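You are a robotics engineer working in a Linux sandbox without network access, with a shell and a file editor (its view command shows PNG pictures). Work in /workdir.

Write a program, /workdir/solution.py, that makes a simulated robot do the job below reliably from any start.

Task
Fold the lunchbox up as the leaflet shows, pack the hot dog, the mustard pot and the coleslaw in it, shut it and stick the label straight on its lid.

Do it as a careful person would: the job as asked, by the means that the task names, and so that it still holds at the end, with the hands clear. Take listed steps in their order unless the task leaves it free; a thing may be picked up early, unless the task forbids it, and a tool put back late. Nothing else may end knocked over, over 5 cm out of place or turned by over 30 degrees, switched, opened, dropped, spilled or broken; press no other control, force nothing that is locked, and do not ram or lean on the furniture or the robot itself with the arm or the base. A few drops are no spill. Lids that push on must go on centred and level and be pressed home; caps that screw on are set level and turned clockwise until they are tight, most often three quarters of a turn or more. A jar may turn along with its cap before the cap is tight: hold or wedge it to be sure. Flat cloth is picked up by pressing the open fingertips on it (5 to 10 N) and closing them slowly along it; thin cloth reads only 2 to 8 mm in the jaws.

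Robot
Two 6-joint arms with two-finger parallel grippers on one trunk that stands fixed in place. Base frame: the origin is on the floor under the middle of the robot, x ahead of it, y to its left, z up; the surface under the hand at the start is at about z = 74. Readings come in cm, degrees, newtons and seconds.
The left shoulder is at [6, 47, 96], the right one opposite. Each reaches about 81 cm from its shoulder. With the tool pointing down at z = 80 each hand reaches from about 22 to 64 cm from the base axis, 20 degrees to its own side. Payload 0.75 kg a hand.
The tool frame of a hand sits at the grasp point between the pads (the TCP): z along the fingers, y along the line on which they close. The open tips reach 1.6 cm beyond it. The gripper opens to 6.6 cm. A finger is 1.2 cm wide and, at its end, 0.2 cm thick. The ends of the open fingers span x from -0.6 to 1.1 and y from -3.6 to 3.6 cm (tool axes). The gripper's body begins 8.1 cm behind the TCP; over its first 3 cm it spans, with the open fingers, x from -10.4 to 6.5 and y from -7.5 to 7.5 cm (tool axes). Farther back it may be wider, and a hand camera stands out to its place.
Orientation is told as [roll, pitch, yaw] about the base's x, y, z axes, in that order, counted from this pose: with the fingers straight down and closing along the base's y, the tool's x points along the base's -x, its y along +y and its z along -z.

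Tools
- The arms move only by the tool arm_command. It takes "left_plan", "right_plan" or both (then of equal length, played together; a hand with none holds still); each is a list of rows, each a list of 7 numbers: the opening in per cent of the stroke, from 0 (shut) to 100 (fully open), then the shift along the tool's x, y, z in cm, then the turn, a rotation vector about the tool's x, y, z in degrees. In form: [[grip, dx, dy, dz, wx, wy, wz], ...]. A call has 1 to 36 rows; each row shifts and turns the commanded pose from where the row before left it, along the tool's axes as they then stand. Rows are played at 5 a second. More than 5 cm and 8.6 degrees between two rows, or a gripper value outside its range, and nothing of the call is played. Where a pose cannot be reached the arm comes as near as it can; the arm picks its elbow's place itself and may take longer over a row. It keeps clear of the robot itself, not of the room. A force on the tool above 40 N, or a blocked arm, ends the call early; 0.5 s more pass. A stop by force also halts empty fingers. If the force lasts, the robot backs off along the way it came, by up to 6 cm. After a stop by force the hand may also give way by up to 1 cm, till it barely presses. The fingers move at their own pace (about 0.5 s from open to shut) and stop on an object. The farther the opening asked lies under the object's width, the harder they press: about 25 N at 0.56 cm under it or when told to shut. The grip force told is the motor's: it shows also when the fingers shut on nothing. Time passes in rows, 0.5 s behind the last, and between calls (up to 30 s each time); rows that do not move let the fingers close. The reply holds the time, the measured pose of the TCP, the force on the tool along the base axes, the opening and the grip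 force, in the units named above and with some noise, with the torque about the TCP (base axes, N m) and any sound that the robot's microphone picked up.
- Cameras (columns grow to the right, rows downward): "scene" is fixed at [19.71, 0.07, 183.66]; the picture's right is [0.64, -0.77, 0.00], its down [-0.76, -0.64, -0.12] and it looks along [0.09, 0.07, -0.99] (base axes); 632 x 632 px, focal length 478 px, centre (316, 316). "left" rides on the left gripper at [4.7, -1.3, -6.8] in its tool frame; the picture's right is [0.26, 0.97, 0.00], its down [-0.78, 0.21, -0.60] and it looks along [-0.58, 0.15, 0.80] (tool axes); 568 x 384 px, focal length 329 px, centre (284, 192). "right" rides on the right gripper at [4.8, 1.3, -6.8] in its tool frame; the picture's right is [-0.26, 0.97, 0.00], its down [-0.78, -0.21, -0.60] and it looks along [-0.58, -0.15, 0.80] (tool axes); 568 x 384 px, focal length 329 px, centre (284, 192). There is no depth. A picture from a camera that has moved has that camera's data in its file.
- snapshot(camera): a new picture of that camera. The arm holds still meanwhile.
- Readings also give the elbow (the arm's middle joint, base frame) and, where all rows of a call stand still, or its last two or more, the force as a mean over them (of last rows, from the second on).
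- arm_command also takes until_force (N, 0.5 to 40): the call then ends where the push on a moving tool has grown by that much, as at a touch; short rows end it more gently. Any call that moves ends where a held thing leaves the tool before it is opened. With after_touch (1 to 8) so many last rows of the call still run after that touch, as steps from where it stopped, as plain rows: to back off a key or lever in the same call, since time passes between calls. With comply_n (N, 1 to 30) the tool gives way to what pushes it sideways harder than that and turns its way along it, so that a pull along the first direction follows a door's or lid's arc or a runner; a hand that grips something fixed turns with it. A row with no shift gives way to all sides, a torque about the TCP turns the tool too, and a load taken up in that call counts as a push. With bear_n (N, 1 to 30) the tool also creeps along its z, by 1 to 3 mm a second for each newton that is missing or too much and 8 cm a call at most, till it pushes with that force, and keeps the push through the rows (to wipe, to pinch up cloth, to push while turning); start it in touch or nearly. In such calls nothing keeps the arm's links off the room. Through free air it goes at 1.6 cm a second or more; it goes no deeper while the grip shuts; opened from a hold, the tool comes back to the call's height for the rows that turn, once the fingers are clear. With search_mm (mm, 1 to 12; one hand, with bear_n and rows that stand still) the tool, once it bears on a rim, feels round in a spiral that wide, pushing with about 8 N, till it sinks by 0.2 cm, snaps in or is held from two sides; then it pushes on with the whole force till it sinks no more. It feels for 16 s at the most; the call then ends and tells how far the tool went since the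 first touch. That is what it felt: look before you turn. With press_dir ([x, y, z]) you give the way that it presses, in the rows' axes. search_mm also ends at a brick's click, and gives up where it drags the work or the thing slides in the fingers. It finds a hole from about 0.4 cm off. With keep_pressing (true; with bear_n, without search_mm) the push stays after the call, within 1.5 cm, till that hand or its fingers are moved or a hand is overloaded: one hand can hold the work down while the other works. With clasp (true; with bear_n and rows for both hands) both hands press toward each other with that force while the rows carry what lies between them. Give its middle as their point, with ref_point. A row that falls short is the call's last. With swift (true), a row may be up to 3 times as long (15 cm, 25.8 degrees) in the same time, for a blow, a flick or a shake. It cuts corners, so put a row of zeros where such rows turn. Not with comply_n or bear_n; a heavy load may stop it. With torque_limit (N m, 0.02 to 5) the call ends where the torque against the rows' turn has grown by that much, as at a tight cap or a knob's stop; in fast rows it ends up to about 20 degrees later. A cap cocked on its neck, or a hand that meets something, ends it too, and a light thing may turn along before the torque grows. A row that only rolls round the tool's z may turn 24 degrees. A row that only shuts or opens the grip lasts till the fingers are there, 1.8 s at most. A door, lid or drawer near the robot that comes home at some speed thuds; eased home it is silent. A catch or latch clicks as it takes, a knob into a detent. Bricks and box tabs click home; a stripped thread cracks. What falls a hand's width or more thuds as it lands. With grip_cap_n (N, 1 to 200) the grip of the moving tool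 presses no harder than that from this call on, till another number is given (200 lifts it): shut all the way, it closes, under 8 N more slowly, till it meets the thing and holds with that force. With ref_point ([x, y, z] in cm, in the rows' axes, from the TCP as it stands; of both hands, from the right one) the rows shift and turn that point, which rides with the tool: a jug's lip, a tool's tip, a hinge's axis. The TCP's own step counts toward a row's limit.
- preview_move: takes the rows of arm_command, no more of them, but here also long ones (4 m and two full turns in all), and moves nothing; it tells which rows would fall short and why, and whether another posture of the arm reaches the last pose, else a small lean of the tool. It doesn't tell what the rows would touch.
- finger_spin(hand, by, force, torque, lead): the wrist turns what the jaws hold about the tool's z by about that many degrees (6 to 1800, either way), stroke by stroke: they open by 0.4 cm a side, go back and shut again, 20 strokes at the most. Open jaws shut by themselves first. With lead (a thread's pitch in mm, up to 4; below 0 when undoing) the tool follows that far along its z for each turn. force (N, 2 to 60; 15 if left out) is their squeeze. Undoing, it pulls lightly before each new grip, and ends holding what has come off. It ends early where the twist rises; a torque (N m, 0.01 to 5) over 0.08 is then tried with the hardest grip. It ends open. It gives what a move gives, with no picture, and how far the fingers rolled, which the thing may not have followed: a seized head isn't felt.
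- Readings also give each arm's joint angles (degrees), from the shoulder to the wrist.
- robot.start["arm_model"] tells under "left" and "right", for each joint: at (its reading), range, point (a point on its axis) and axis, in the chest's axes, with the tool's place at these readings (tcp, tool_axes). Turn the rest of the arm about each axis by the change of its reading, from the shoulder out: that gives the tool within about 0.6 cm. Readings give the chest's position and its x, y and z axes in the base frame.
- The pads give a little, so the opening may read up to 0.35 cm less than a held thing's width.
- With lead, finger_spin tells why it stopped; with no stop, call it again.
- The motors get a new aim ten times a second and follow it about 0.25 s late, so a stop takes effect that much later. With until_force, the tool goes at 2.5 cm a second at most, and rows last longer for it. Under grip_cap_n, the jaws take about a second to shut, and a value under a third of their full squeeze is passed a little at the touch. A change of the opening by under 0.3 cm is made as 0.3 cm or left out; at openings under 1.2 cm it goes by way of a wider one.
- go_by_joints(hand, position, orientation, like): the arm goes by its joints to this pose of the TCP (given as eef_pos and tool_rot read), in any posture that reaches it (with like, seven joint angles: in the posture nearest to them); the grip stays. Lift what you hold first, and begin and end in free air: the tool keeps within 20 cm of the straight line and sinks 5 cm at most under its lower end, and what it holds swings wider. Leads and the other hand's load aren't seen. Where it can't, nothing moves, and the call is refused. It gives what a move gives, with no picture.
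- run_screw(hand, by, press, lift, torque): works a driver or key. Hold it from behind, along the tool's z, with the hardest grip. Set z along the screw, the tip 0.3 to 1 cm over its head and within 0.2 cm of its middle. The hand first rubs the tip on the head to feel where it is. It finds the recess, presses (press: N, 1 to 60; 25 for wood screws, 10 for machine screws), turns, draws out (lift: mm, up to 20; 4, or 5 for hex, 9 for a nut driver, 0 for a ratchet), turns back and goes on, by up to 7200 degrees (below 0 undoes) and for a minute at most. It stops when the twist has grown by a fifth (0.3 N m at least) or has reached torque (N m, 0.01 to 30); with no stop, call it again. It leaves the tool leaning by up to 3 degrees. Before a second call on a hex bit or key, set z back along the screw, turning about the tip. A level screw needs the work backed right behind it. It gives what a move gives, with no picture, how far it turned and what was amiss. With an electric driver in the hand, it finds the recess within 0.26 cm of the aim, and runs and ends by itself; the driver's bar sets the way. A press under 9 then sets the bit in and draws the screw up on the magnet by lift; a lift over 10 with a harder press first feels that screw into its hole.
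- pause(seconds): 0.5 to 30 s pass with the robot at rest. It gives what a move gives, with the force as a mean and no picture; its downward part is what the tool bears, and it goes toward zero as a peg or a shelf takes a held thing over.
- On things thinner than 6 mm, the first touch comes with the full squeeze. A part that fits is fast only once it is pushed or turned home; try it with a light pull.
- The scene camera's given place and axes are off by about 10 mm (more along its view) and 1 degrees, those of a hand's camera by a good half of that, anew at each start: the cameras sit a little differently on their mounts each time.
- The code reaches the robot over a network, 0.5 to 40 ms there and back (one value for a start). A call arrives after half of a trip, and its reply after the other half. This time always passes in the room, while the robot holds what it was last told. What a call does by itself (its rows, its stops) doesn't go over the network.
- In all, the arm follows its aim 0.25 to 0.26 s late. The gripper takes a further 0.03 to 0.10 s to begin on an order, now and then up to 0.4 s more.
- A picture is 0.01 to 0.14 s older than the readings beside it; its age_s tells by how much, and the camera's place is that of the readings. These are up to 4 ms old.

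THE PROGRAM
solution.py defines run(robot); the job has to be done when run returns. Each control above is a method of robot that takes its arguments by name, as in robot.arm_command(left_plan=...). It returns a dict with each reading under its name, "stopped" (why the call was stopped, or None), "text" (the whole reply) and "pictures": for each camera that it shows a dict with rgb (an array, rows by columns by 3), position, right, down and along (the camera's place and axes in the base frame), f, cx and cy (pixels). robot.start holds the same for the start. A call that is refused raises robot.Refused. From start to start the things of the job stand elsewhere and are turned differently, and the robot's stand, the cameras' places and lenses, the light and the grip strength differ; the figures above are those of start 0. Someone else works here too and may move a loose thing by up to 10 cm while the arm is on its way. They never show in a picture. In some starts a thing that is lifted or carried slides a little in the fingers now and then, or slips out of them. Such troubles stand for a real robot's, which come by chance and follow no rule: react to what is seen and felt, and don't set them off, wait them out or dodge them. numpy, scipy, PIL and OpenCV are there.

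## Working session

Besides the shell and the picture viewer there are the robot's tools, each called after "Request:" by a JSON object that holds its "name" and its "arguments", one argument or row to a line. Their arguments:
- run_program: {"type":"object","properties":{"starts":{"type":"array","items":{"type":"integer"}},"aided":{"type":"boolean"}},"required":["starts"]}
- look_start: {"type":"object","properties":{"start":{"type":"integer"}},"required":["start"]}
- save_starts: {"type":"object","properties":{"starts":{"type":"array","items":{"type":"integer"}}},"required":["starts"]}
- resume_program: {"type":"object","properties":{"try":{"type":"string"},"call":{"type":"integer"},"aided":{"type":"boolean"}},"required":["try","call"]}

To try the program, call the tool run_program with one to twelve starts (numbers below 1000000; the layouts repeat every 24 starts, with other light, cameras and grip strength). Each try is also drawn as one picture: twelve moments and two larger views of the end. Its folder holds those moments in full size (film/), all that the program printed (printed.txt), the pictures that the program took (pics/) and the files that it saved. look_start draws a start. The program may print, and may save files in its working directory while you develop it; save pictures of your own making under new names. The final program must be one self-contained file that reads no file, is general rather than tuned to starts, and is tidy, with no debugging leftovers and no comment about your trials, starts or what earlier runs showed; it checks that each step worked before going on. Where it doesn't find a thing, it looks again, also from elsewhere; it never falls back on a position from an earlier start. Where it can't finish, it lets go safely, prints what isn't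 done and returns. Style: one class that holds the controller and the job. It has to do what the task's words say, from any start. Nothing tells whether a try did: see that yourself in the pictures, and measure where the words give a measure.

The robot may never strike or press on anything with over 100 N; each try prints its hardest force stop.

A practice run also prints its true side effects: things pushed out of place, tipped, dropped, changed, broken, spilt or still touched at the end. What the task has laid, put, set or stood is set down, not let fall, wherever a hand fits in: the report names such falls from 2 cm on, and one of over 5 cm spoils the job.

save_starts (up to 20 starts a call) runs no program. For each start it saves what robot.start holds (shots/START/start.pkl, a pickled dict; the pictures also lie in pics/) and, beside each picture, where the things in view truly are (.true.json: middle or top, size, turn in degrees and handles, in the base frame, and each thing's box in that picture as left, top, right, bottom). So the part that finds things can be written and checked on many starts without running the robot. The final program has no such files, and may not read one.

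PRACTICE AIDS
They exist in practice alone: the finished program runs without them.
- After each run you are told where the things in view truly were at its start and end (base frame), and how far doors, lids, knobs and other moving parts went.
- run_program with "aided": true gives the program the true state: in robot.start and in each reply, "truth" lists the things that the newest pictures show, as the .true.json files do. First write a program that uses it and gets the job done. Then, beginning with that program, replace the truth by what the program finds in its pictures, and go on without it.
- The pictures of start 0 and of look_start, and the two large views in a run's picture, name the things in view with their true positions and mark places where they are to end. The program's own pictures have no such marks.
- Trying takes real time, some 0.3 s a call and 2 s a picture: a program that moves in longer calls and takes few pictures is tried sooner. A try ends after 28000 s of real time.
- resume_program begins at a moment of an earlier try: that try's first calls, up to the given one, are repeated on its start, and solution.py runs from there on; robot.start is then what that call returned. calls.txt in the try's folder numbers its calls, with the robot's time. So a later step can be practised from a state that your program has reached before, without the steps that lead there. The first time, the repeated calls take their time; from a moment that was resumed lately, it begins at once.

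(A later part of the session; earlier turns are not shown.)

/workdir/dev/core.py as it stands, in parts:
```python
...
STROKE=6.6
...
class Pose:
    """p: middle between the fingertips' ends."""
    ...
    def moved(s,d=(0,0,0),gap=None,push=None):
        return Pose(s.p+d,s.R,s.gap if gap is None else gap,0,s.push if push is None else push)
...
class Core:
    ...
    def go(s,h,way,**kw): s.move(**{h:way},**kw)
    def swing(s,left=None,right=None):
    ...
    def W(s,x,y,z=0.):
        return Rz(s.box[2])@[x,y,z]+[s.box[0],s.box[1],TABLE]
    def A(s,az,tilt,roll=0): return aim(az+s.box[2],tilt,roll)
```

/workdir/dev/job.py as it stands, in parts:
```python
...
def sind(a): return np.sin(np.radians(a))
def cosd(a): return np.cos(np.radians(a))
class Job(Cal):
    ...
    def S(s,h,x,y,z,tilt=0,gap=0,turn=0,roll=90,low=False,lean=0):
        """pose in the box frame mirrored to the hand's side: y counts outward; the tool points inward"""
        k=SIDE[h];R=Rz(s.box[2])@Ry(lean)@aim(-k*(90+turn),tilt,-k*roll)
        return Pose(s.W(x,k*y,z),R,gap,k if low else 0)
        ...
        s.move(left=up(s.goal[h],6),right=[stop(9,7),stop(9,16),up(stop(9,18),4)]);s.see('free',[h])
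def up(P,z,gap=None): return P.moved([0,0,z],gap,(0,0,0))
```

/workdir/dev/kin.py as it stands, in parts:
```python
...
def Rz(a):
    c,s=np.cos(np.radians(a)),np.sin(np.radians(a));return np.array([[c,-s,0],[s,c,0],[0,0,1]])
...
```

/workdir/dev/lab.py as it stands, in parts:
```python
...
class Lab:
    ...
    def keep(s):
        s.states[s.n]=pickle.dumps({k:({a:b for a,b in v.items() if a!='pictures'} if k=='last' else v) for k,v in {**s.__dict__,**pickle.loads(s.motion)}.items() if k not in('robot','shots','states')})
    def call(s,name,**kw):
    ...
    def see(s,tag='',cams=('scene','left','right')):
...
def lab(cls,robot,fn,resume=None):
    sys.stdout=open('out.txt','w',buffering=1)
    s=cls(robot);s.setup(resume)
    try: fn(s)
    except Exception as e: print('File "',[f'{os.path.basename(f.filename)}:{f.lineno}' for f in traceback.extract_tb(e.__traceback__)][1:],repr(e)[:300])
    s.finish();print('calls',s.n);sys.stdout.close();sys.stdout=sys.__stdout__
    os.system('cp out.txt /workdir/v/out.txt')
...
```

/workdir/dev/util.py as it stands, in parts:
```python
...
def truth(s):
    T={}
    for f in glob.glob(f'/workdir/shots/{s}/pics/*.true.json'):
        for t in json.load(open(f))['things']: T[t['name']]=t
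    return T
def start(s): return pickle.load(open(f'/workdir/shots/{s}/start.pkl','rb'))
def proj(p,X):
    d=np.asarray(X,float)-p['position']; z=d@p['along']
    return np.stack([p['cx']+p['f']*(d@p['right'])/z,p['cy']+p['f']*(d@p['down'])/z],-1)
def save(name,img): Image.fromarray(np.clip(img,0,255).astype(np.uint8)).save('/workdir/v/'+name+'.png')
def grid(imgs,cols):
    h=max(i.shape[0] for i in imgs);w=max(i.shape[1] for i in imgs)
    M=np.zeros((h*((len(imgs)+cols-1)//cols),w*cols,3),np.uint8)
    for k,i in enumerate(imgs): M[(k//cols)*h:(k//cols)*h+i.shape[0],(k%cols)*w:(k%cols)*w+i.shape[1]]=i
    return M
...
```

View /workdir/v/see.png

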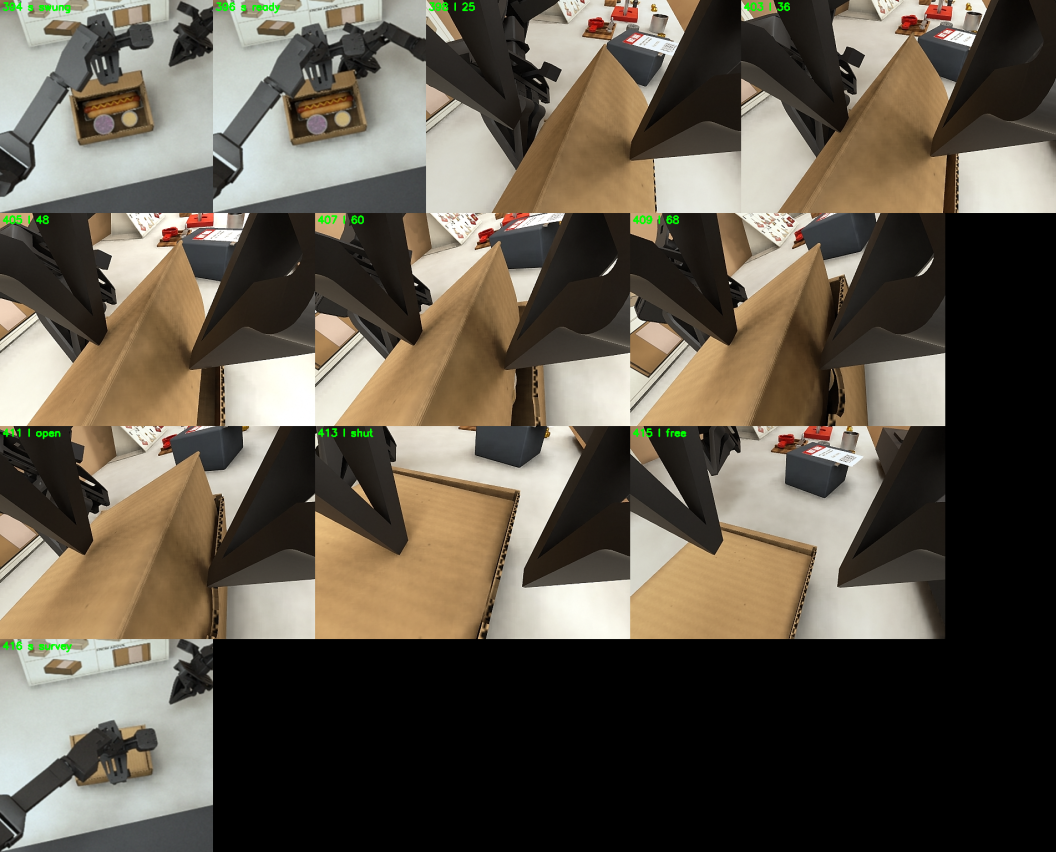

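```bash
cd /workdir; ls runs/076_start5/pics | tail -9; python3 - <<'E'
import sys;sys.path.insert(0,'dev')
from util import *
fs=sorted(glob.glob('runs/076_start5/pics/*right.png'))[-3:]
ims=[np.array(Image.open(f).convert('RGB'))[::-1,::-1] for f in fs]
f=sorted(glob.glob('runs/079_start5/pics/*left.png'))[-1]
im=np.array(Image.open(f).convert('RGB'))[::-1,::-1]
ims.append(cv2.resize(im[0:128,250:440],(568,384),interpolation=cv2.INTER_CUBIC))
save('a',grid(ims,2))
for n in range(24):
    T=truth(n);L=T.get('label');F=T.get('label feeder');print(n,L and (L['centre'],round((L['yaw']+90+180)%360-180)),[ (k,v['centre']) for k,v in T.items() if not k.startswith(('lunchbox','label','hot','must','coles')) and v['centre'][1]>-58 and v['centre'][0]<62 and v['centre'][1]<56])
E
```

```text
479_left.png
480_right.json
480_right.png
483_right.json
483_right.png
485_right.json
485_right.png
487_right.json
487_right.png
0 ([28.7, -30.3, 81.5], 29) []
1 ([41.7, -33.7, 81.5], 11) []
2 ([34.7, -28.6, 81.5], -36) []
3 ([34.1, -27.2, 81.5], 7) []
4 ([43.4, -35.1, 81.5], 0) []
5 ([31.0, -33.8, 81.5], -21) []
6 ([33.7, -33.0, 81.5], -8) []
7 ([45.8, -31.7, 81.5], 24) []
8 ([33.4, -28.8, 81.5], -32) []
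9 ([29.4, -25.2, 81.5], -4) []
10 ([42.4, -34.1, 81.5], 6) []
11 ([39.1, -30.0, 81.5], -26) []
12 ([45.4, -36.0, 81.5], 36) []
13 ([33.5, -29.1, 81.5], 24) []
14 ([43.5, -25.8, 81.5], 5) []
15 ([27.6, -27.0, 81.5], -13) []
16 ([35.9, -30.5, 81.5], -33) []
17 ([43.9, -35.9, 81.5], 36) []
18 ([24.2, -28.7, 81.5], -1) []
19 ([42.9, -35.5, 81.5], 29) []
20 ([36.8, -27.8, 81.5], 24) []
21 ([35.1, -35.0, 81.5], 16) []
22 ([33.1, -30.3, 81.5], -22) []
23 ([38.6, -28.7, 81.5], 19) []
```

View /workdir/v/a.png

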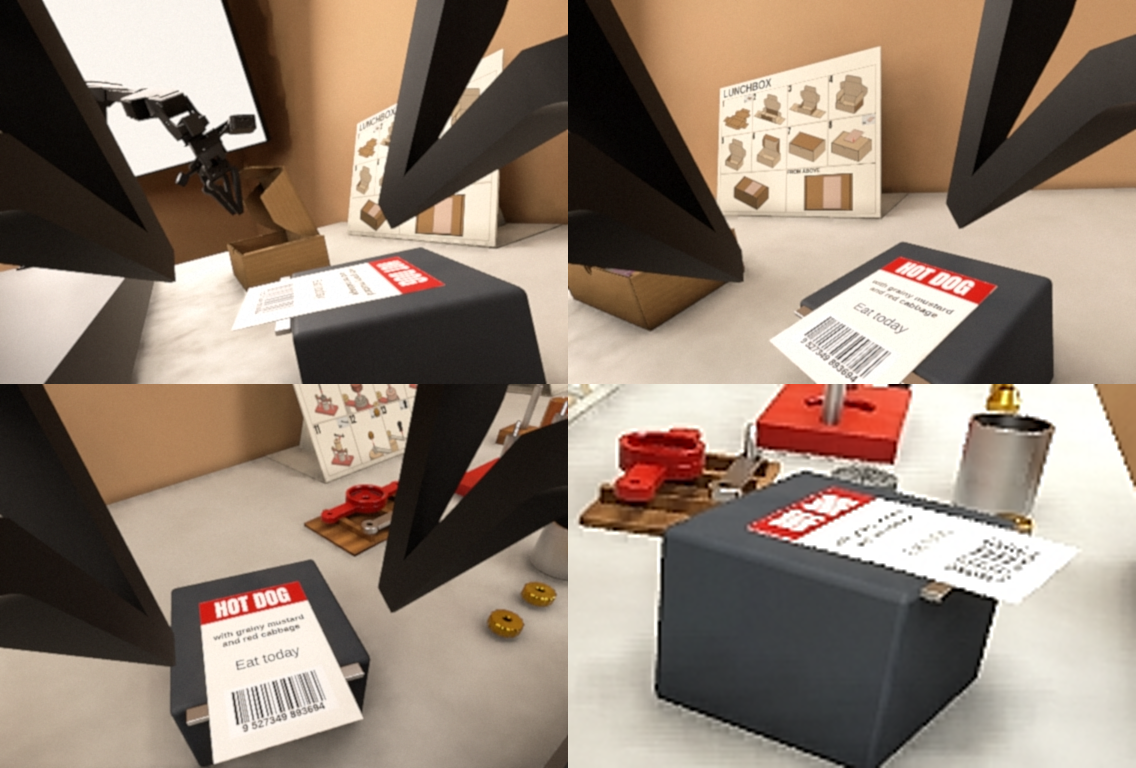

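```bash
cd /workdir; cat > solution.py <<'E'
import sys; sys.path.insert(0,'/workdir/dev')
from lab import *
def exp(s):
    L=s.T['label'];c=np.array(L['centre'])+np.r_[s.shift[:2],0];az=L['yaw']+90;u=Rz(az)[:,0];v=Rz(az)[:,1];E=c-5.7*u;h='right';t=38
    R=aim(az,t,90);low=-np.sign(R[2,1]);rho=2.8
    def at(b,gap,back=0,z=0): return Pose(E+u*(rho-rho*cosd(b)-back)+[0,0,rho*sind(b)+z]+1.3*R[:,2],R,gap,low)
    def look(tag):
        T=s.see(tag,['left']);print(T.get('label'))
    s.go(h,up(s.goal[h],10))
    s.swing(left=Pose([27,-17,86],aim(-97,78,0),STROKE),right=at(0,5,.6,9))
    s.go(h,[at(0,5,.6,2),at(0,5,.6)],speed=6);look('down');s.see('down',[h])
    s.go(h,[at(0,5),at(15,5),at(30,5)],speed=2);look('30')
    s.go(h,[at(52,5)],speed=2);look('52')
    s.go(h,[at(52,g) for g in(4,3,2,1,0,0,0)],speed=2);look('shut');s.see('shut',[h])
    P=s.goal[h]
    for d in(3,6,11):
        s.go(h,P.moved((u*.43+[0,0,.82])*d),speed=3);look('peel%d'%d)
    s.go(h,Pose(s.goal[h].p,aim(az,75,90)));look('75')
def run(robot): lab(Dev,robot,exp,('079_start5',418))
E
python3 dev/dry.py 5
```

```text
  CLEAR[422] right/f-1/label=0.0 right/f-1/plate=0.8
  CLEAR[425] right/f-1/label=0.0 right/f-1/plate=0.9
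  CLEAR[427] right/f-1/label=0.6
dry ok, 29 s, calls 439
```

Request:
{"name": "resume_program", "arguments": {
  "try": "079_start5",
  "call": 418,
  "aided": true
}}

```text
start 5: the program ran to its end; ended at 720 s after 21 calls; force stops 0; side effects: lunch label is still touched; picture: runs/080_start5/film.png
truly, at the start (base frame, cm): lunchbox middle [28.4, 3.4, 74.1], turned -85.0 degrees; hot dog middle [28.0, 33.9, 75.8], turned -180.0 degrees; lunchbox inside top [28.8, 3.4, 74.3], turned -85.0 degrees; mustard pot middle [44.0, 47.1, 75.3], turned 131.0 degrees; coleslaw middle [42.8, 35.3, 75.7], turned 57.0 degrees; label middle [31.0, -33.8, 81.5], turned -111.0 degrees; lunchbox right outer wall middle [29.6, -10.1, 74.1], turned to 0.0 degrees (shut 90.0, open 0.0); lunchbox front wall middle [18.9, 2.6, 74.1], turned to 0.0 degrees (shut 90.0, open 0.0); lunchbox back wall middle [37.9, 4.2, 74.1], turned to -0.0 degrees (shut 90.0, open 0.0); lunchbox right wall top middle [29.9, -13.5, 74.1], turned to 0.0 degrees (shut 90.0, open 0.0); lunchbox right front ear middle [20.1, -10.2, 74.1], turned to -0.0 degrees (shut 90.0, open 0.0); lunchbox right back ear middle [38.9, -8.6, 74.1], turned to 0.0 degrees (shut 90.0, open 0.0); lunchbox left inner wall middle [26.6, 23.7, 74.1], turned to 0.0 degrees (shut 90.0, open 0.0); lunchbox right inner wall middle [30.2, -16.9, 74.1], turned to 0.0 degrees (shut 90.0, open 0.0); lunchbox left back ear middle [36.7, 17.0, 74.1], turned to 0.0 degrees (shut 90.0, open 0.0); lunchbox left wall top middle [26.9, 20.3, 74.1], turned to 0.0 degrees (shut 90.0, open 0.0)
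truly, at the end (base frame, cm): label middle [35.1, -35.3, 89.7], turned -111.0 degrees; label feeder middle [33.5, -34.7, 77.7], turned -111.0 degrees; lunchbox right wall top middle [37.5, -5.3, 80.5], turned to 83.4 degrees (shut 90.0, open 0.0); lunchbox right inner wall middle [37.5, -5.0, 77.4], turned to 95.9 degrees (shut 90.0, open 0.0); lunchbox front wall middle [31.6, 5.0, 77.3], turned to 89.2 degrees (shut 90.0, open 0.0); lunchbox lid middle [38.1, 4.7, 80.2], turned to 90.9 degrees (shut 90.0, open 0.0); thumb nut middle [25.0, -54.5, 74.8], turned 180.0 degrees; lunchbox back wall middle [44.4, 4.3, 77.3], turned to 91.2 degrees (shut 90.0, open 0.0); pink runner stone middle [35.0, -56.0, 74.9], turned -90.0 degrees; thumb nut middle [25.0, -60.5, 74.8], turned 180.0 degrees; lunchbox left wall top middle [38.7, 14.7, 80.5], turned to 81.9 degrees (shut 90.0, open 0.0); lunchbox left inner wall middle [38.6, 14.3, 77.4], turned to 97.4 degrees (shut 90.0, open 0.0); crank arm middle [43.1, -60.7, 76.8], turned -90.0 degrees; lunchbox left outer wall middle [38.7, 15.0, 77.3], turned to 89.6 degrees (shut 90.0, open 0.0); grey bed stone middle [35.0, -65.0, 74.9], turned -90.0 degrees; parts rest middle [46.5, -61.5, 74.8], turned -90.0 degrees
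truly, parts that move: lunchbox right outer wall turns from 90 (shut) to 0 (open) degrees: 0 at the start, 0 to 89.6 on the way, 89.6 at the end; lunchbox front wall turns from 90 (shut) to 0 (open) degrees: 0 at the start, 0 to 90.1 on the way, 89.2 at the end; lunchbox back wall turns from 90 (shut) to 0 (open) degrees: -0 at the start, -0 to 91.2 on the way, 91.2 at the end; lunchbox right wall top turns from 90 (shut) to 0 (open) degrees: 0 at the start, 0 to 83.4 on the way, 83.4 at the end; lunchbox right front ear turns from 90 (shut) to 0 (open) degrees: -0 at the start, -0 to -0 on the way, -0 at the end; lunchbox right back ear turns from 90 (shut) to 0 (open) degrees: 0 at the start, 0 to 0 on the way, 0 at the end; lunchbox left inner wall turns from 90 (shut) to 0 (open) degrees: 0 at the start, 0 to 97.4 on the way, 97.4 at the end; lunchbox right inner wall turns from 90 (shut) to 0 (open) degrees: 0 at the start, 0 to 95.9 on the way, 95.9 at the end
```

```bash
cd /workdir; grep -v CLEAR v/out.txt
```

```text
[419] 691.2 R(10.8 -18.0 18.5) e(1 -2 -0) F(-2 -1 -6) g0.0
[420] 699.1 L(-9.7 -22.7 12.0) e(1 -2 0) F(-3 7 4) g6.6 R(-6.8 -31.7 14.9) e(-0 1 0) F(7 8 -2) g5.0
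[421] 703.6 L(-9.7 -22.8 12.0) e(1 -2 -0) F(-2 6 3) g6.6 R(-8.2 -37.7 17.1) e(-1 1 1) F(4 8 -1) g5.0
[422] 705.8 R(-8.2 -37.7 8.1) e(-1 0 0) F(1 3 5) g5.0
  SEE[423] down: 38.1 4.7 74.1 y-3 t0 
{'name': 'label', 'centre': [31.0, -33.8, 81.5], 'size': [7.6, 11.4, 0.0], 'yaw': -111.0, 'tilt': 0, 'foot_top_z': [81.4, 81.6]}
  SEE[424] down: 38.1 4.7 74.1 y-3 t0 
[425] 707.6 R(-7.1 -38.1 9.6) e(0 -0 1) F(-2 -2 -10) g5.0
  SEE[426] 30: 38.1 4.7 74.1 y-3 t0 
{'name': 'label', 'centre': [31.1, -33.9, 82.2], 'size': [7.6, 11.4, 0.0], 'yaw': -111.0, 'tilt': 0, 'foot_top_z': [81.5, 82.9]}
[427] 708.8 R(-6.5 -38.3 10.4) e(0 -1 1) F(-1 -1 -8) g5.0
  SEE[428] 52: 38.1 4.7 74.1 y-3 t0 
{'name': 'label', 'centre': [31.4, -34.0, 82.7], 'size': [7.6, 11.4, 0.0], 'yaw': -111.0, 'tilt': 0, 'foot_top_z': [81.5, 83.9]}
[429] 711.9 R(-8.1 -37.9 9.0) e(3 -2 3) F(6 -0 10) g0.1
  SEE[430] shut: 38.1 4.7 74.1 y-3 t0 
{'name': 'label', 'centre': [31.5, -34.0, 82.8], 'size': [7.6, 11.4, 0.0], 'yaw': -111.0, 'tilt': 0, 'foot_top_z': [81.5, 84.2]}
  SEE[431] shut: 38.1 4.7 74.1 y-3 t0 
[432] 713.5 R(-7.2 -38.0 11.3) e(0 0 1) F(-1 -2 -9) g0.0
  SEE[433] peel3: 38.1 4.7 74.1 y-3 t0 
{'name': 'label', 'centre': [32.1, -34.1, 84.0], 'size': [7.6, 11.4, 0.0], 'yaw': -111.0, 'tilt': 26, 'foot_top_z': [81.5, 86.6]}
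[434] 715.1 R(-5.9 -38.5 13.8) e(0 -0 1) F(-1 -0 -9) g0.0
  SEE[435] peel6: 38.1 4.7 74.1 y-3 t0 
{'name': 'label', 'centre': [32.8, -34.4, 85.3], 'size': [7.6, 11.4, 0.0], 'yaw': -111.0, 'tilt': 41, 'foot_top_z': [81.5, 89.0]}
[436] 717.3 R(-4.0 -39.1 17.9) e(-1 0 2) F(-0 -0 -9) g0.0
  SEE[437] peel11: 38.1 4.7 74.1 y-3 t0 
{'name': 'label', 'centre': [33.5, -34.6, 88.2], 'size': [7.6, 11.4, 0.0], 'yaw': -111.0, 'tilt': 60, 'foot_top_z': [83.4, 93.1]}
[438] 719.5 R(-3.9 -39.1 17.8) e(-0 0 1) F(2 4 5) g0.0
  SEE[439] 75: 38.1 4.7 74.1 y-3 t0 
{'name': 'label', 'centre': [35.1, -35.3, 89.7], 'size': [7.6, 11.4, 0.0], 'yaw': -111.0, 'tilt': 30, 'foot_top_z': [87.1, 92.2]}
calls 439
```

View /workdir/v/see.png

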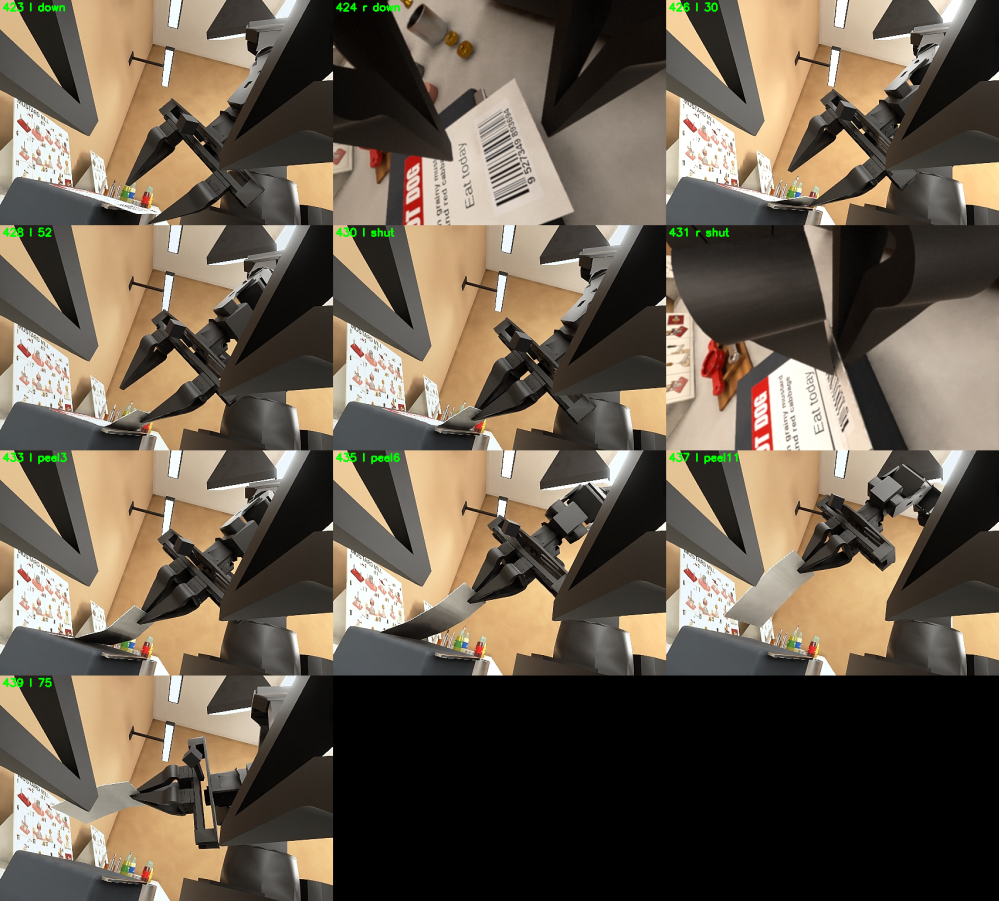

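```bash
cd /workdir; cat > solution.py <<'E'
import sys; sys.path.insert(0,'/workdir/dev')
from lab import *
def exp(s):
    h,o='right','left';Y=-1.5
    def at(b,t,gap=0,back=0,z=0):
        R=s.A(0,t,90);return Pose(s.W(5.9-9.65*cosd(b)-back,Y,6.4+9.65*sind(b)+z),R,gap,-np.sign(R[2,1]))
    def look(tag,c=o):
        T=s.see(tag,[c]);L=T.get('label')
        if L: print((np.array(L['centre'])+np.r_[s.shift[:2],0]-s.W(0,0))@Rz(s.box[2]),L['yaw']+90-s.box[2],L['tilt'],L['foot_top_z'])
    s.swing(left=s.S(o,-1,14,14,55,STROKE,roll=0));s.go(h,at(56,45,z=3));look('over')
    s.go(h,at(56,45),speed=3,hold=2);look('touch')
    s.go(h,[at(b,45) for b in(48,40,32)],speed=4);look('32')
    s.go(h,[at(b,46) for b in(24,16,10)],speed=4);look('10')
    dab=lambda x,z,N=0:Pose(s.W(x,Y,6.4+z),s.S(o,0,0,0,0,roll=90,lean=12).R,4,0,(0,0,-N))
    s.go(h,[at(10,46,g) for g in(1,2,2,2)]);look('open')
    s.go(h,[at(10,46,2,1.5,-.6),at(10,46,2,3,1)],speed=2);look('out')
    s.go(h,[at(10,46,2,3,8),s.S(h,-3,20,18,35,STROKE)]);look('gone')
    s.see('',['scene'])
def run(robot): lab(Dev,robot,exp,('080_start5',439))
E
python3 dev/dry.py 5
```

```text
File " ['solution.py:10', 'core.py:93', 'core.py:92', 'lab.py:86', 'core.py:67', 'core.py:51', 'core.py:48'] Unreachable('right limit [37.67 -1.26 91.51] [  72.05   34.12   78.98  -55.26   66.36 -172.29]')
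calls 440
```

```bash
cd /workdir; python3 - <<'E'
s=open('dev/job.py').read()
j=s.index("def up(P,z")
s=s[:j]+'''    def take_label(s,c,az,t=38):
        h='right';u=Rz(az)[:,0];E=c-5.7*u;R=aim(az,t,-90);low=-np.sign(R[2,1]);rho=2.8
        def at(b,gap,back=0,z=0): return Pose(E+u*(rho-rho*cosd(b)-back)+[0,0,rho*sind(b)+z]+1.3*R[:,2],R,gap,low)
        s.go(h,up(s.goal[h],10));s.swing(right=at(0,5,.6,9));s.go(h,[at(0,5,.6,2),at(0,5,.6)],speed=6)
        s.go(h,[at(b,5) for b in np.linspace(0,90-t,5)]+[at(90-t,g) for g in(4,3,2,1,0,0,0)],speed=2)
        s.go(h,s.goal[h].moved((u*.43+[0,0,.82])*13),speed=4)
'''+s[j:]
open('dev/job.py','w').write(s)
s=open('solution.py').read()
s=s.replace("s.A(0,t,90)","s.A(0,t,-90)").replace("    s.swing(left=s.S(o,-1,14,14,55,STROKE,roll=0));","    L=s.T['label'];s.take_label(np.array(L['centre'])+np.r_[s.shift[:2],0],L['yaw']+90)\n    s.swing(left=s.S(o,-1,16,14,55,STROKE,roll=0));").replace("('080_start5',439)","('079_start5',418)")
open('solution.py','w').write(s)
E
python3 dev/dry.py 5
```

```text
  CLEAR[421] right/f+1/label=0.0 right/f+1/plate=0.9
  CLEAR[422] right/f+1/label=0.0
dry ok, 40 s, calls 439
```

Request:
{"name": "resume_program", "arguments": {
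  "try": "079_start5",
  "call": 418,
  "aided": true
}}

```text
start 5: the program ran to its end; ended at 731 s after 21 calls; force stops 0; side effects: none; picture: runs/081_start5/film.png
truly, at the start (base frame, cm): lunchbox middle [28.4, 3.4, 74.1], turned -85.0 degrees; hot dog middle [28.0, 33.9, 75.8], turned -180.0 degrees; lunchbox inside top [28.8, 3.4, 74.3], turned -85.0 degrees; mustard pot middle [44.0, 47.1, 75.3], turned 131.0 degrees; coleslaw middle [42.8, 35.3, 75.7], turned 57.0 degrees; label middle [31.0, -33.8, 81.5], turned -111.0 degrees; lunchbox right outer wall middle [29.6, -10.1, 74.1], turned to 0.0 degrees (shut 90.0, open 0.0); lunchbox front wall middle [18.9, 2.6, 74.1], turned to 0.0 degrees (shut 90.0, open 0.0); lunchbox back wall middle [37.9, 4.2, 74.1], turned to -0.0 degrees (shut 90.0, open 0.0); lunchbox right wall top middle [29.9, -13.5, 74.1], turned to 0.0 degrees (shut 90.0, open 0.0); lunchbox right front ear middle [20.1, -10.2, 74.1], turned to -0.0 degrees (shut 90.0, open 0.0); lunchbox right back ear middle [38.9, -8.6, 74.1], turned to 0.0 degrees (shut 90.0, open 0.0); lunchbox left inner wall middle [26.6, 23.7, 74.1], turned to 0.0 degrees (shut 90.0, open 0.0); lunchbox right inner wall middle [30.2, -16.9, 74.1], turned to 0.0 degrees (shut 90.0, open 0.0); lunchbox left back ear middle [36.7, 17.0, 74.1], turned to 0.0 degrees (shut 90.0, open 0.0); lunchbox left wall top middle [26.9, 20.3, 74.1], turned to 0.0 degrees (shut 90.0, open 0.0)
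truly, at the end (base frame, cm): label middle [37.8, 3.4, 80.4], turned -93.0 degrees; lunchbox left wall top middle [38.5, 14.6, 80.5], turned to 81.9 degrees (shut 90.0, open 0.0); lunchbox left outer wall middle [38.5, 14.9, 77.3], turned to 89.6 degrees (shut 90.0, open 0.0); lunchbox left inner wall middle [38.5, 14.2, 77.4], turned to 97.4 degrees (shut 90.0, open 0.0); lunchbox left lid wing middle [38.4, 13.6, 77.9], turned to 95.9 degrees (shut 90.0, open 0.0); lunchbox right wall top middle [37.3, -5.4, 80.5], turned to 83.4 degrees (shut 90.0, open 0.0); lunchbox right outer wall middle [37.3, -5.7, 77.3], turned to 89.6 degrees (shut 90.0, open 0.0); lunchbox lid middle [37.9, 4.6, 80.2], turned to 90.9 degrees (shut 90.0, open 0.0); lunchbox right lid wing middle [37.3, -4.6, 77.9], turned to 89.1 degrees (shut 90.0, open 0.0); lunchbox right inner wall middle [37.3, -5.0, 77.4], turned to 95.9 degrees (shut 90.0, open 0.0); lunchbox tuck flap middle [31.8, 5.0, 77.2], turned to 88.7 degrees (shut 90.0, open 0.0); lunchbox front wall middle [31.5, 5.0, 77.3], turned to 89.2 degrees (shut 90.0, open 0.0); lunchbox back wall middle [44.2, 4.2, 77.3], turned to 91.2 degrees (shut 90.0, open 0.0); label feeder middle [33.5, -34.7, 77.7], turned -111.0 degrees; lunchbox leaflet middle [71.8, 2.6, 88.3], turned -91.0 degrees; thumb nut middle [25.0, -54.5, 74.8], turned 180.0 degrees
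truly, parts that move: lunchbox right outer wall turns from 90 (shut) to 0 (open) degrees: 0 at the start, 0 to 89.6 on the way, 89.6 at the end; lunchbox front wall turns from 90 (shut) to 0 (open) degrees: 0 at the start, 0 to 89.2 on the way, 89.2 at the end; lunchbox back wall turns from 90 (shut) to 0 (open) degrees: -0 at the start, -0 to 91.2 on the way, 91.2 at the end; lunchbox right wall top turns from 90 (shut) to 0 (open) degrees: 0 at the start, 0 to 83.4 on the way, 83.4 at the end; lunchbox right front ear turns from 90 (shut) to 0 (open) degrees: -0 at the start, -0 to 89.6 on the way, 89.6 at the end; lunchbox right back ear turns from 90 (shut) to 0 (open) degrees: 0 at the start, 0 to 0 on the way, 0 at the end; lunchbox left inner wall turns from 90 (shut) to 0 (open) degrees: 0 at the start, 0 to 97.4 on the way, 97.4 at the end; lunchbox right inner wall turns from 90 (shut) to 0 (open) degrees: 0 at the start, 0 to 95.9 on the way, 95.9 at the end
```

```bash
cd /workdir; grep -v CLEAR v/out.txt
```

```text
[419] 691.2 R(10.8 -17.9 18.5) e(1 -2 0) F(-2 -1 -7) g0.0
[420] 697.0 R(-8.2 -37.6 17.2) e(-0 1 1) F(4 10 -1) g5.0
[421] 699.1 R(-8.2 -37.7 8.1) e(-1 1 0) F(0 2 5) g5.0
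[422] 704.1 R(-8.0 -37.9 9.1) e(3 -2 4) F(8 1 9) g0.1
[423] 707.9 R(-3.1 -39.4 19.6) e(-1 -0 2) F(-0 0 -8) g0.0
[424] 711.2 L(-1.2 16.0 14.1) e(-2 -0 1) F(10 -2 -4) g6.6
[425] 715.0 R(0.4 -1.6 17.4) e(-1 -1 -0) F(-5 -18 -1) g0.0
  SEE[426] over:  
[ 2.73 -1.4  14.1 ] 0.3235746762440814 55 [83.5, 92.6]
[427] 717.0 R(0.3 -1.4 14.4) e(-2 1 -1) F(0 4 4) g0.0
  SEE[428] touch:  
[ 2.71 -1.1  11.1 ] 0.3235746762440814 54 [80.5, 89.6]
[429] 718.8 R(-2.3 -1.5 11.5) e(-1 0 -1) F(0 3 5) g0.0
  SEE[430] 32:  
[ 1.32 -1.29  9.6 ] 0.3235746762440814 32 [80.6, 86.6]
[431] 720.6 R(-3.6 -1.5 8.2) e(-0 -0 1) F(2 5 4) g0.0
  SEE[432] 10:  
[ 0.42 -1.34  8.  ] 0.3235746762440814 0 [80.6, 83.4]
[433] 722.0 R(-2.8 -1.5 9.3) e(0 0 4) F(-1 -6 -5) g2.0
  SEE[434] open:  
[ 0.22 -1.35  8.2 ] 0.3235746762440814 18 [80.6, 83.9]
[435] 724.8 R(-6.0 -1.6 9.7) e(-2 -1 -1) F(5 19 -6) g2.0
  SEE[436] out:  
[-0.19 -1.27  6.4 ] 0.3235746762440814 2 [80.2, 80.6]
[437] 730.8 R(-3.1 -20.0 18.0) e(-1 0 0) F(10 7 -2) g6.6
  SEE[438] gone:  
[-0.19 -1.27  6.4 ] 0.3235746762440814 2 [80.2, 80.6]
  SEE[439] :  
calls 439
```

View /workdir/v/see.png

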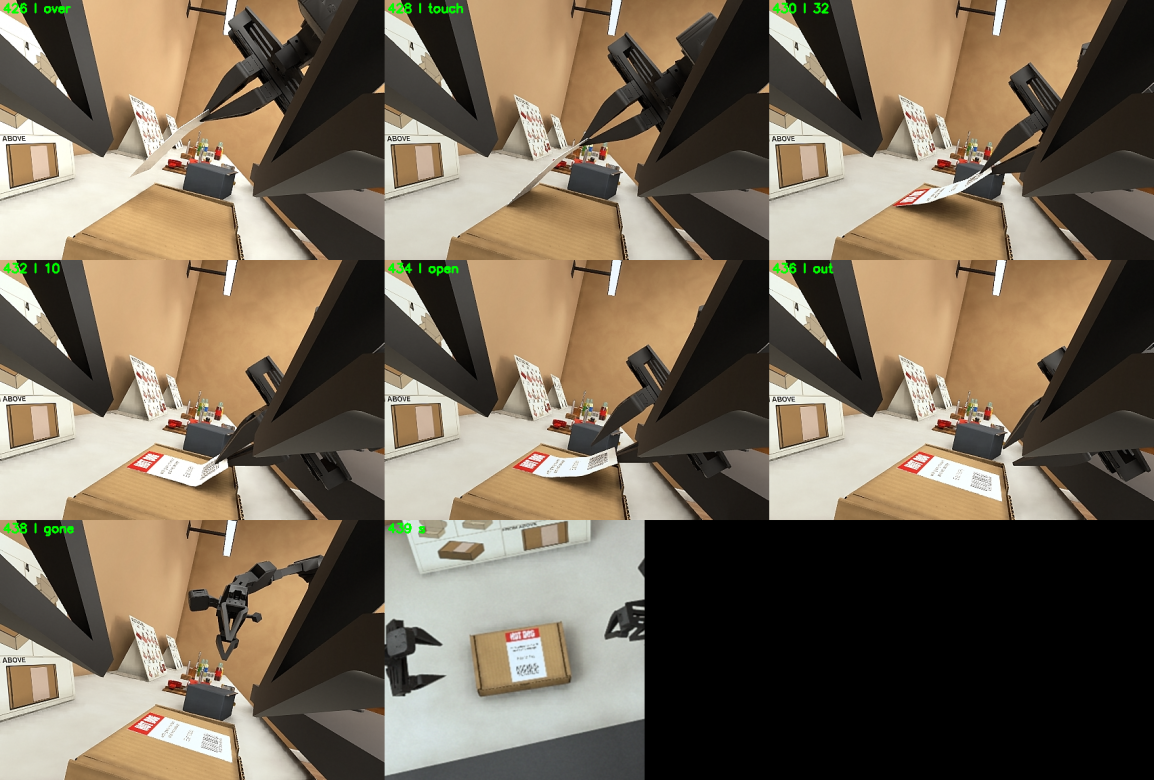

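```bash
cd /workdir; python3 - <<'E'
import sys;sys.path.insert(0,'dev')
from util import *
from kin import *
im=np.array(Image.open('runs/081_start5/film.png').convert('RGB'));print(im.shape)
save('a',im[-640:])
ims=[]
for n in range(24):
    T=truth(n);S=start(n);L=T.get('lunchbox leaflet')
    if not L: continue
    p=S['pictures']['scene'];c=np.array(L['centre']);A=Rz(L['yaw']+90)
    if n==5: print(L)
    a,b=np.meshgrid(np.arange(22,-22,-.2),np.arange(2,-16,-.2));X=c+a[...,None]*A[:,1]+b[...,None]*(A@[np.sin(.35),0,np.cos(.35)])
    uv=proj(p,X).astype(np.float32);i=cv2.remap(p['rgb'],uv[...,0],uv[...,1],cv2.INTER_CUBIC);cv2.putText(i,str(n),(2,14),0,.5,(255,0,0),1);ims.append(i)
save('b',grid(ims,5))
E
```

```text
(1000, 1280, 3)Traceback (most recent call last):
  File "<stdin>", line 14, in <module>
  File "/workdir/dev/util.py", line 20, in grid
    h=max(i.shape[0] for i in imgs);w=max(i.shape[1] for i in imgs)
ValueError: max() iterable argument is empty
```

View /workdir/v/a.png

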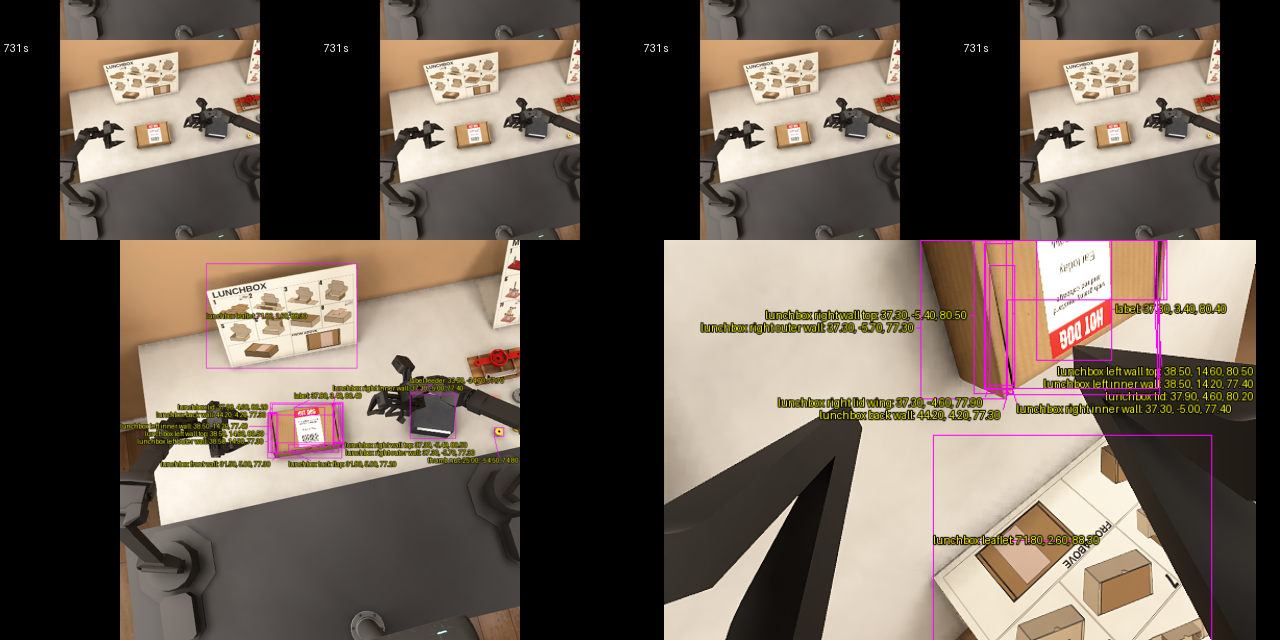

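View /workdir/v/b.png

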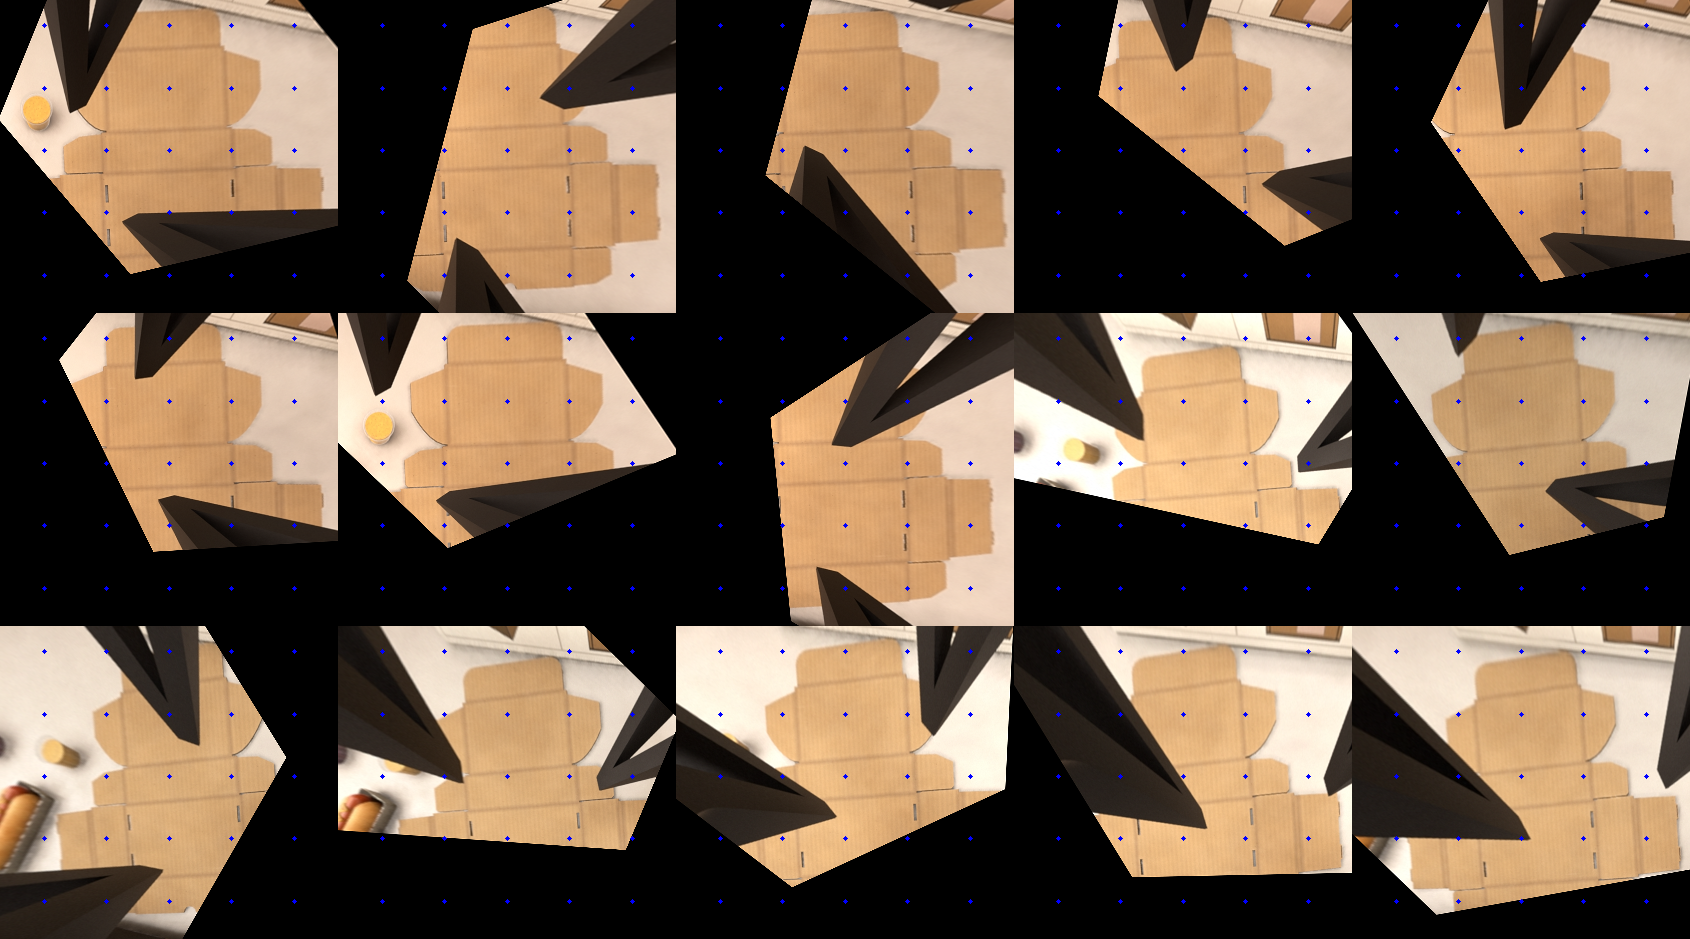

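```bash
cd /workdir; python3 - <<'E'
import sys;sys.path.insert(0,'dev')
from util import *
from kin import *
ims=[]
for n in range(24):
    S=start(n)
    p=S['pictures']['scene'];c=np.array([68,5,76.])
    a,b=np.meshgrid(np.arange(30,-30,-.2),np.arange(14,-5,-.2));X=c+a[...,None]*[0,1,0]+b[...,None]*[np.sin(.35),0,np.cos(.35)]
    uv=proj(p,X).astype(np.float32);i=cv2.remap(p['rgb'],uv[...,0],uv[...,1],cv2.INTER_CUBIC);cv2.putText(i,str(n),(2,14),0,.5,(255,0,0),1);ims.append(i)
save('b',grid(ims,4))
E
```

```text
(no output)
```

View /workdir/v/b.png

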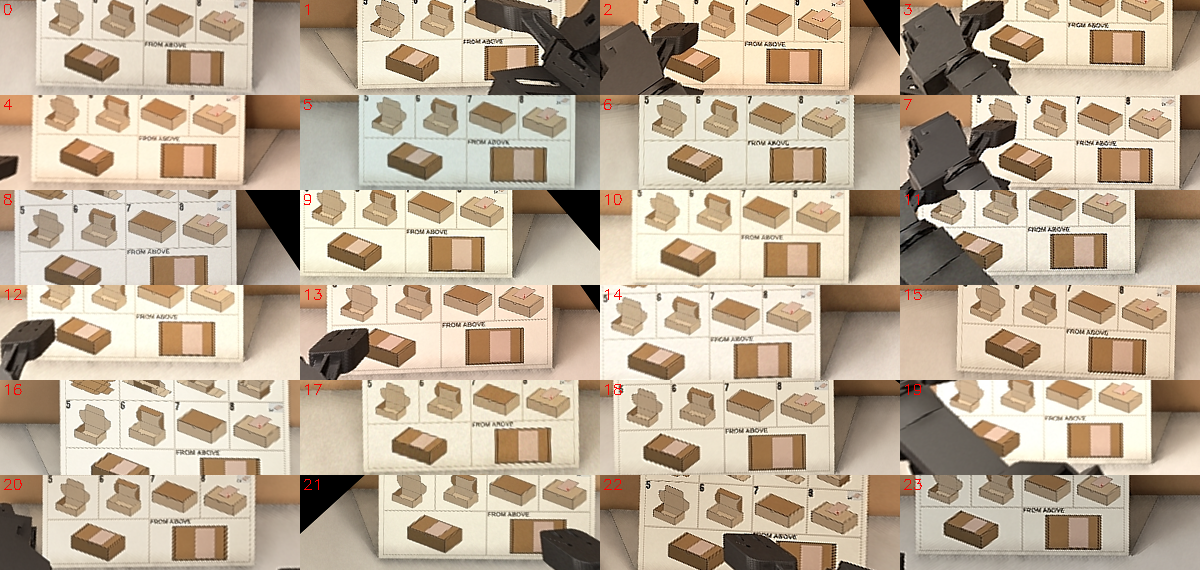

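```bash
cd /workdir; ls runs/081_start5/pics | grep png | tr '\n' ' '; tail -8 runs/081_start5/calls.txt | cut -c1-150; cat runs/081_start5/pics/$(ls runs/081_start5/pics | grep json | tail -1); for r in runs/0[0-9][0-9]_*; do echo -n "$(basename $r):$(ls $r/pics 2>/dev/null| grep -c png) "; done; python3 - <<'E'
import sys;sys.path.insert(0,'dev')
from lab import *
st=pickle.load(open('runs/081_start5/states.pkl','rb'));d=pickle.loads(st[439]);print(d.keys());print(d['last'].keys());print(d['last']['text'][-600:]);print(d['off'],d['mount'])
E
```

```text
488_right.png 496_left.png 498_left.png 500_left.png 502_left.png 504_left.png 506_left.png 509_left.png 510_scene.png 432 720.6 s snapshot
433 722.0 s arm_command
434 722.0 s snapshot
435 724.8 s arm_command
436 724.8 s snapshot
437 730.8 s arm_command
438 730.8 s snapshot
439 730.9 s snapshot
{"position": [-2.67, 8.25, 214.41], "right": [-0.2169, -0.9762, 0.0], "down": [-0.941, 0.209, -0.2662], "along": [0.2599, -0.0577, -0.9639], "f": 728.6, "cx": 316.0, "cy": 316.0, "age_s": 0.031}003_start1:3 004_start1:9 005_start16:36 005_start5:36 005_start7:36 006_start5:14 007_start5:3 008_start5:3 009_start5:3 010_start6:22 011_start6:11 012_start6:9 013_start6:12 014_start6:15 015_start6:9 016_start6:12 017_start6:3 018_start6:5 019_start6:6 020_start5:19 021_start5:13 022_start5:7 023_start5:17 024_start5:17 025_start5:13 026_start5:7 027_start5:14 028_start5:3 029_start5:4 030_start5:7 031_start5:6 032_start5:3 033_start5:9 034_start5:3 035_start5:7 036_start5:8 037_start5:7 038_start5:6 039_start5:5 040_start5:3 041_start5:4 042_start5:13 043_start5:7 044_start5:11 045_start5:8 046_start5:10 047_start5:13 048_start5:13 049_start5:11 050_start5:16 051_start5:3 052_start5:3 053_start5:4 054_start5:9 055_start5:14 056_start5:19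 057_start5:11 058_start5:16 059_start5:8 060_start5:2 061_start5:5 062_start5:9 063_start5:1 064_start5:13 065_start5:27 066_start5:20 067_start5:14 068_start5:14 069_start5:15 070_start5:7 071_start5:4 072_start5:16 073_start5:20 074_start5:23 075_start5:27 076_start5:17 077_start5:11 078_start5:13 079_start5:14 080_start5:11 081_start5:9 dict_keys(['last', 'off', 'cmd', 'want', 'lead', 'bias', 'goal', 'mount', 'scene', 'n', 'T', 'motion', 'box', 'shift', 'food', 'ang', 'told'])
dict_keys(['stopped', 'text', 'clock', 'left_eef_pos', 'left_tool_rot', 'left_force', 'left_torque', 'left_finger_gap', 'left_grip_force', 'left_joint angles', 'left_elbow', 'right_eef_pos', 'right_tool_rot', 'right_force', 'right_torque', 'right_finger_gap', 'right_grip_force', 'right_joint angles', 'right_elbow', "right joints allow a turn about the tool's z of", 'chest position', 'chest axes', 'truth'])
0.1, -0.1, 0.17]
left_finger_gap: 6.6
left_grip_force: 0.2
left_joint angles: [14.8, 15.3, 0.0, 122.6, 73.2, 56.7, -129.2]
left_elbow: [19.21, 43.51, 123.4]
right_eef_pos: [33.77, -16.13, 92.99]
right_tool_rot: [33.4, -2.2, -0.2]
right_force: [9.7, 6.8, -1.5]
right_torque: [-0.11, 0.15, 0.16]
right_finger_gap: 6.6
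right_grip_force: 0.0
right_joint angles: [36.3, 4.2, 0.0, 117.6, 39.1, 42.3, 9.9]
right_elbow: [12.62, -42.18, 125.52]
right joints allow a turn about the tool's z of: [160.0, -180.0]
chest position: [-0.0, 0.01, 95.99]
chest axes: [[1.0, 0.0, 0.0], [0.0, 1.0, 0.0], [0.0, 0.0, 1.0]]
{'left': array([ 0.34,  0.29, -0.01,  1.24,  1.21,  0.52]), 'right': array([-0.31,  0.27, -0.52,  1.87, -0.18,  1.83])} {'left': array([-0.27, -0.54, -0.05,  0.09, -0.15,  0.02, -0.31]), 'right': array([ 0.2 ,  0.08, -0.5 ,  0.07, -0.08,  0.03, -0.28])}
```

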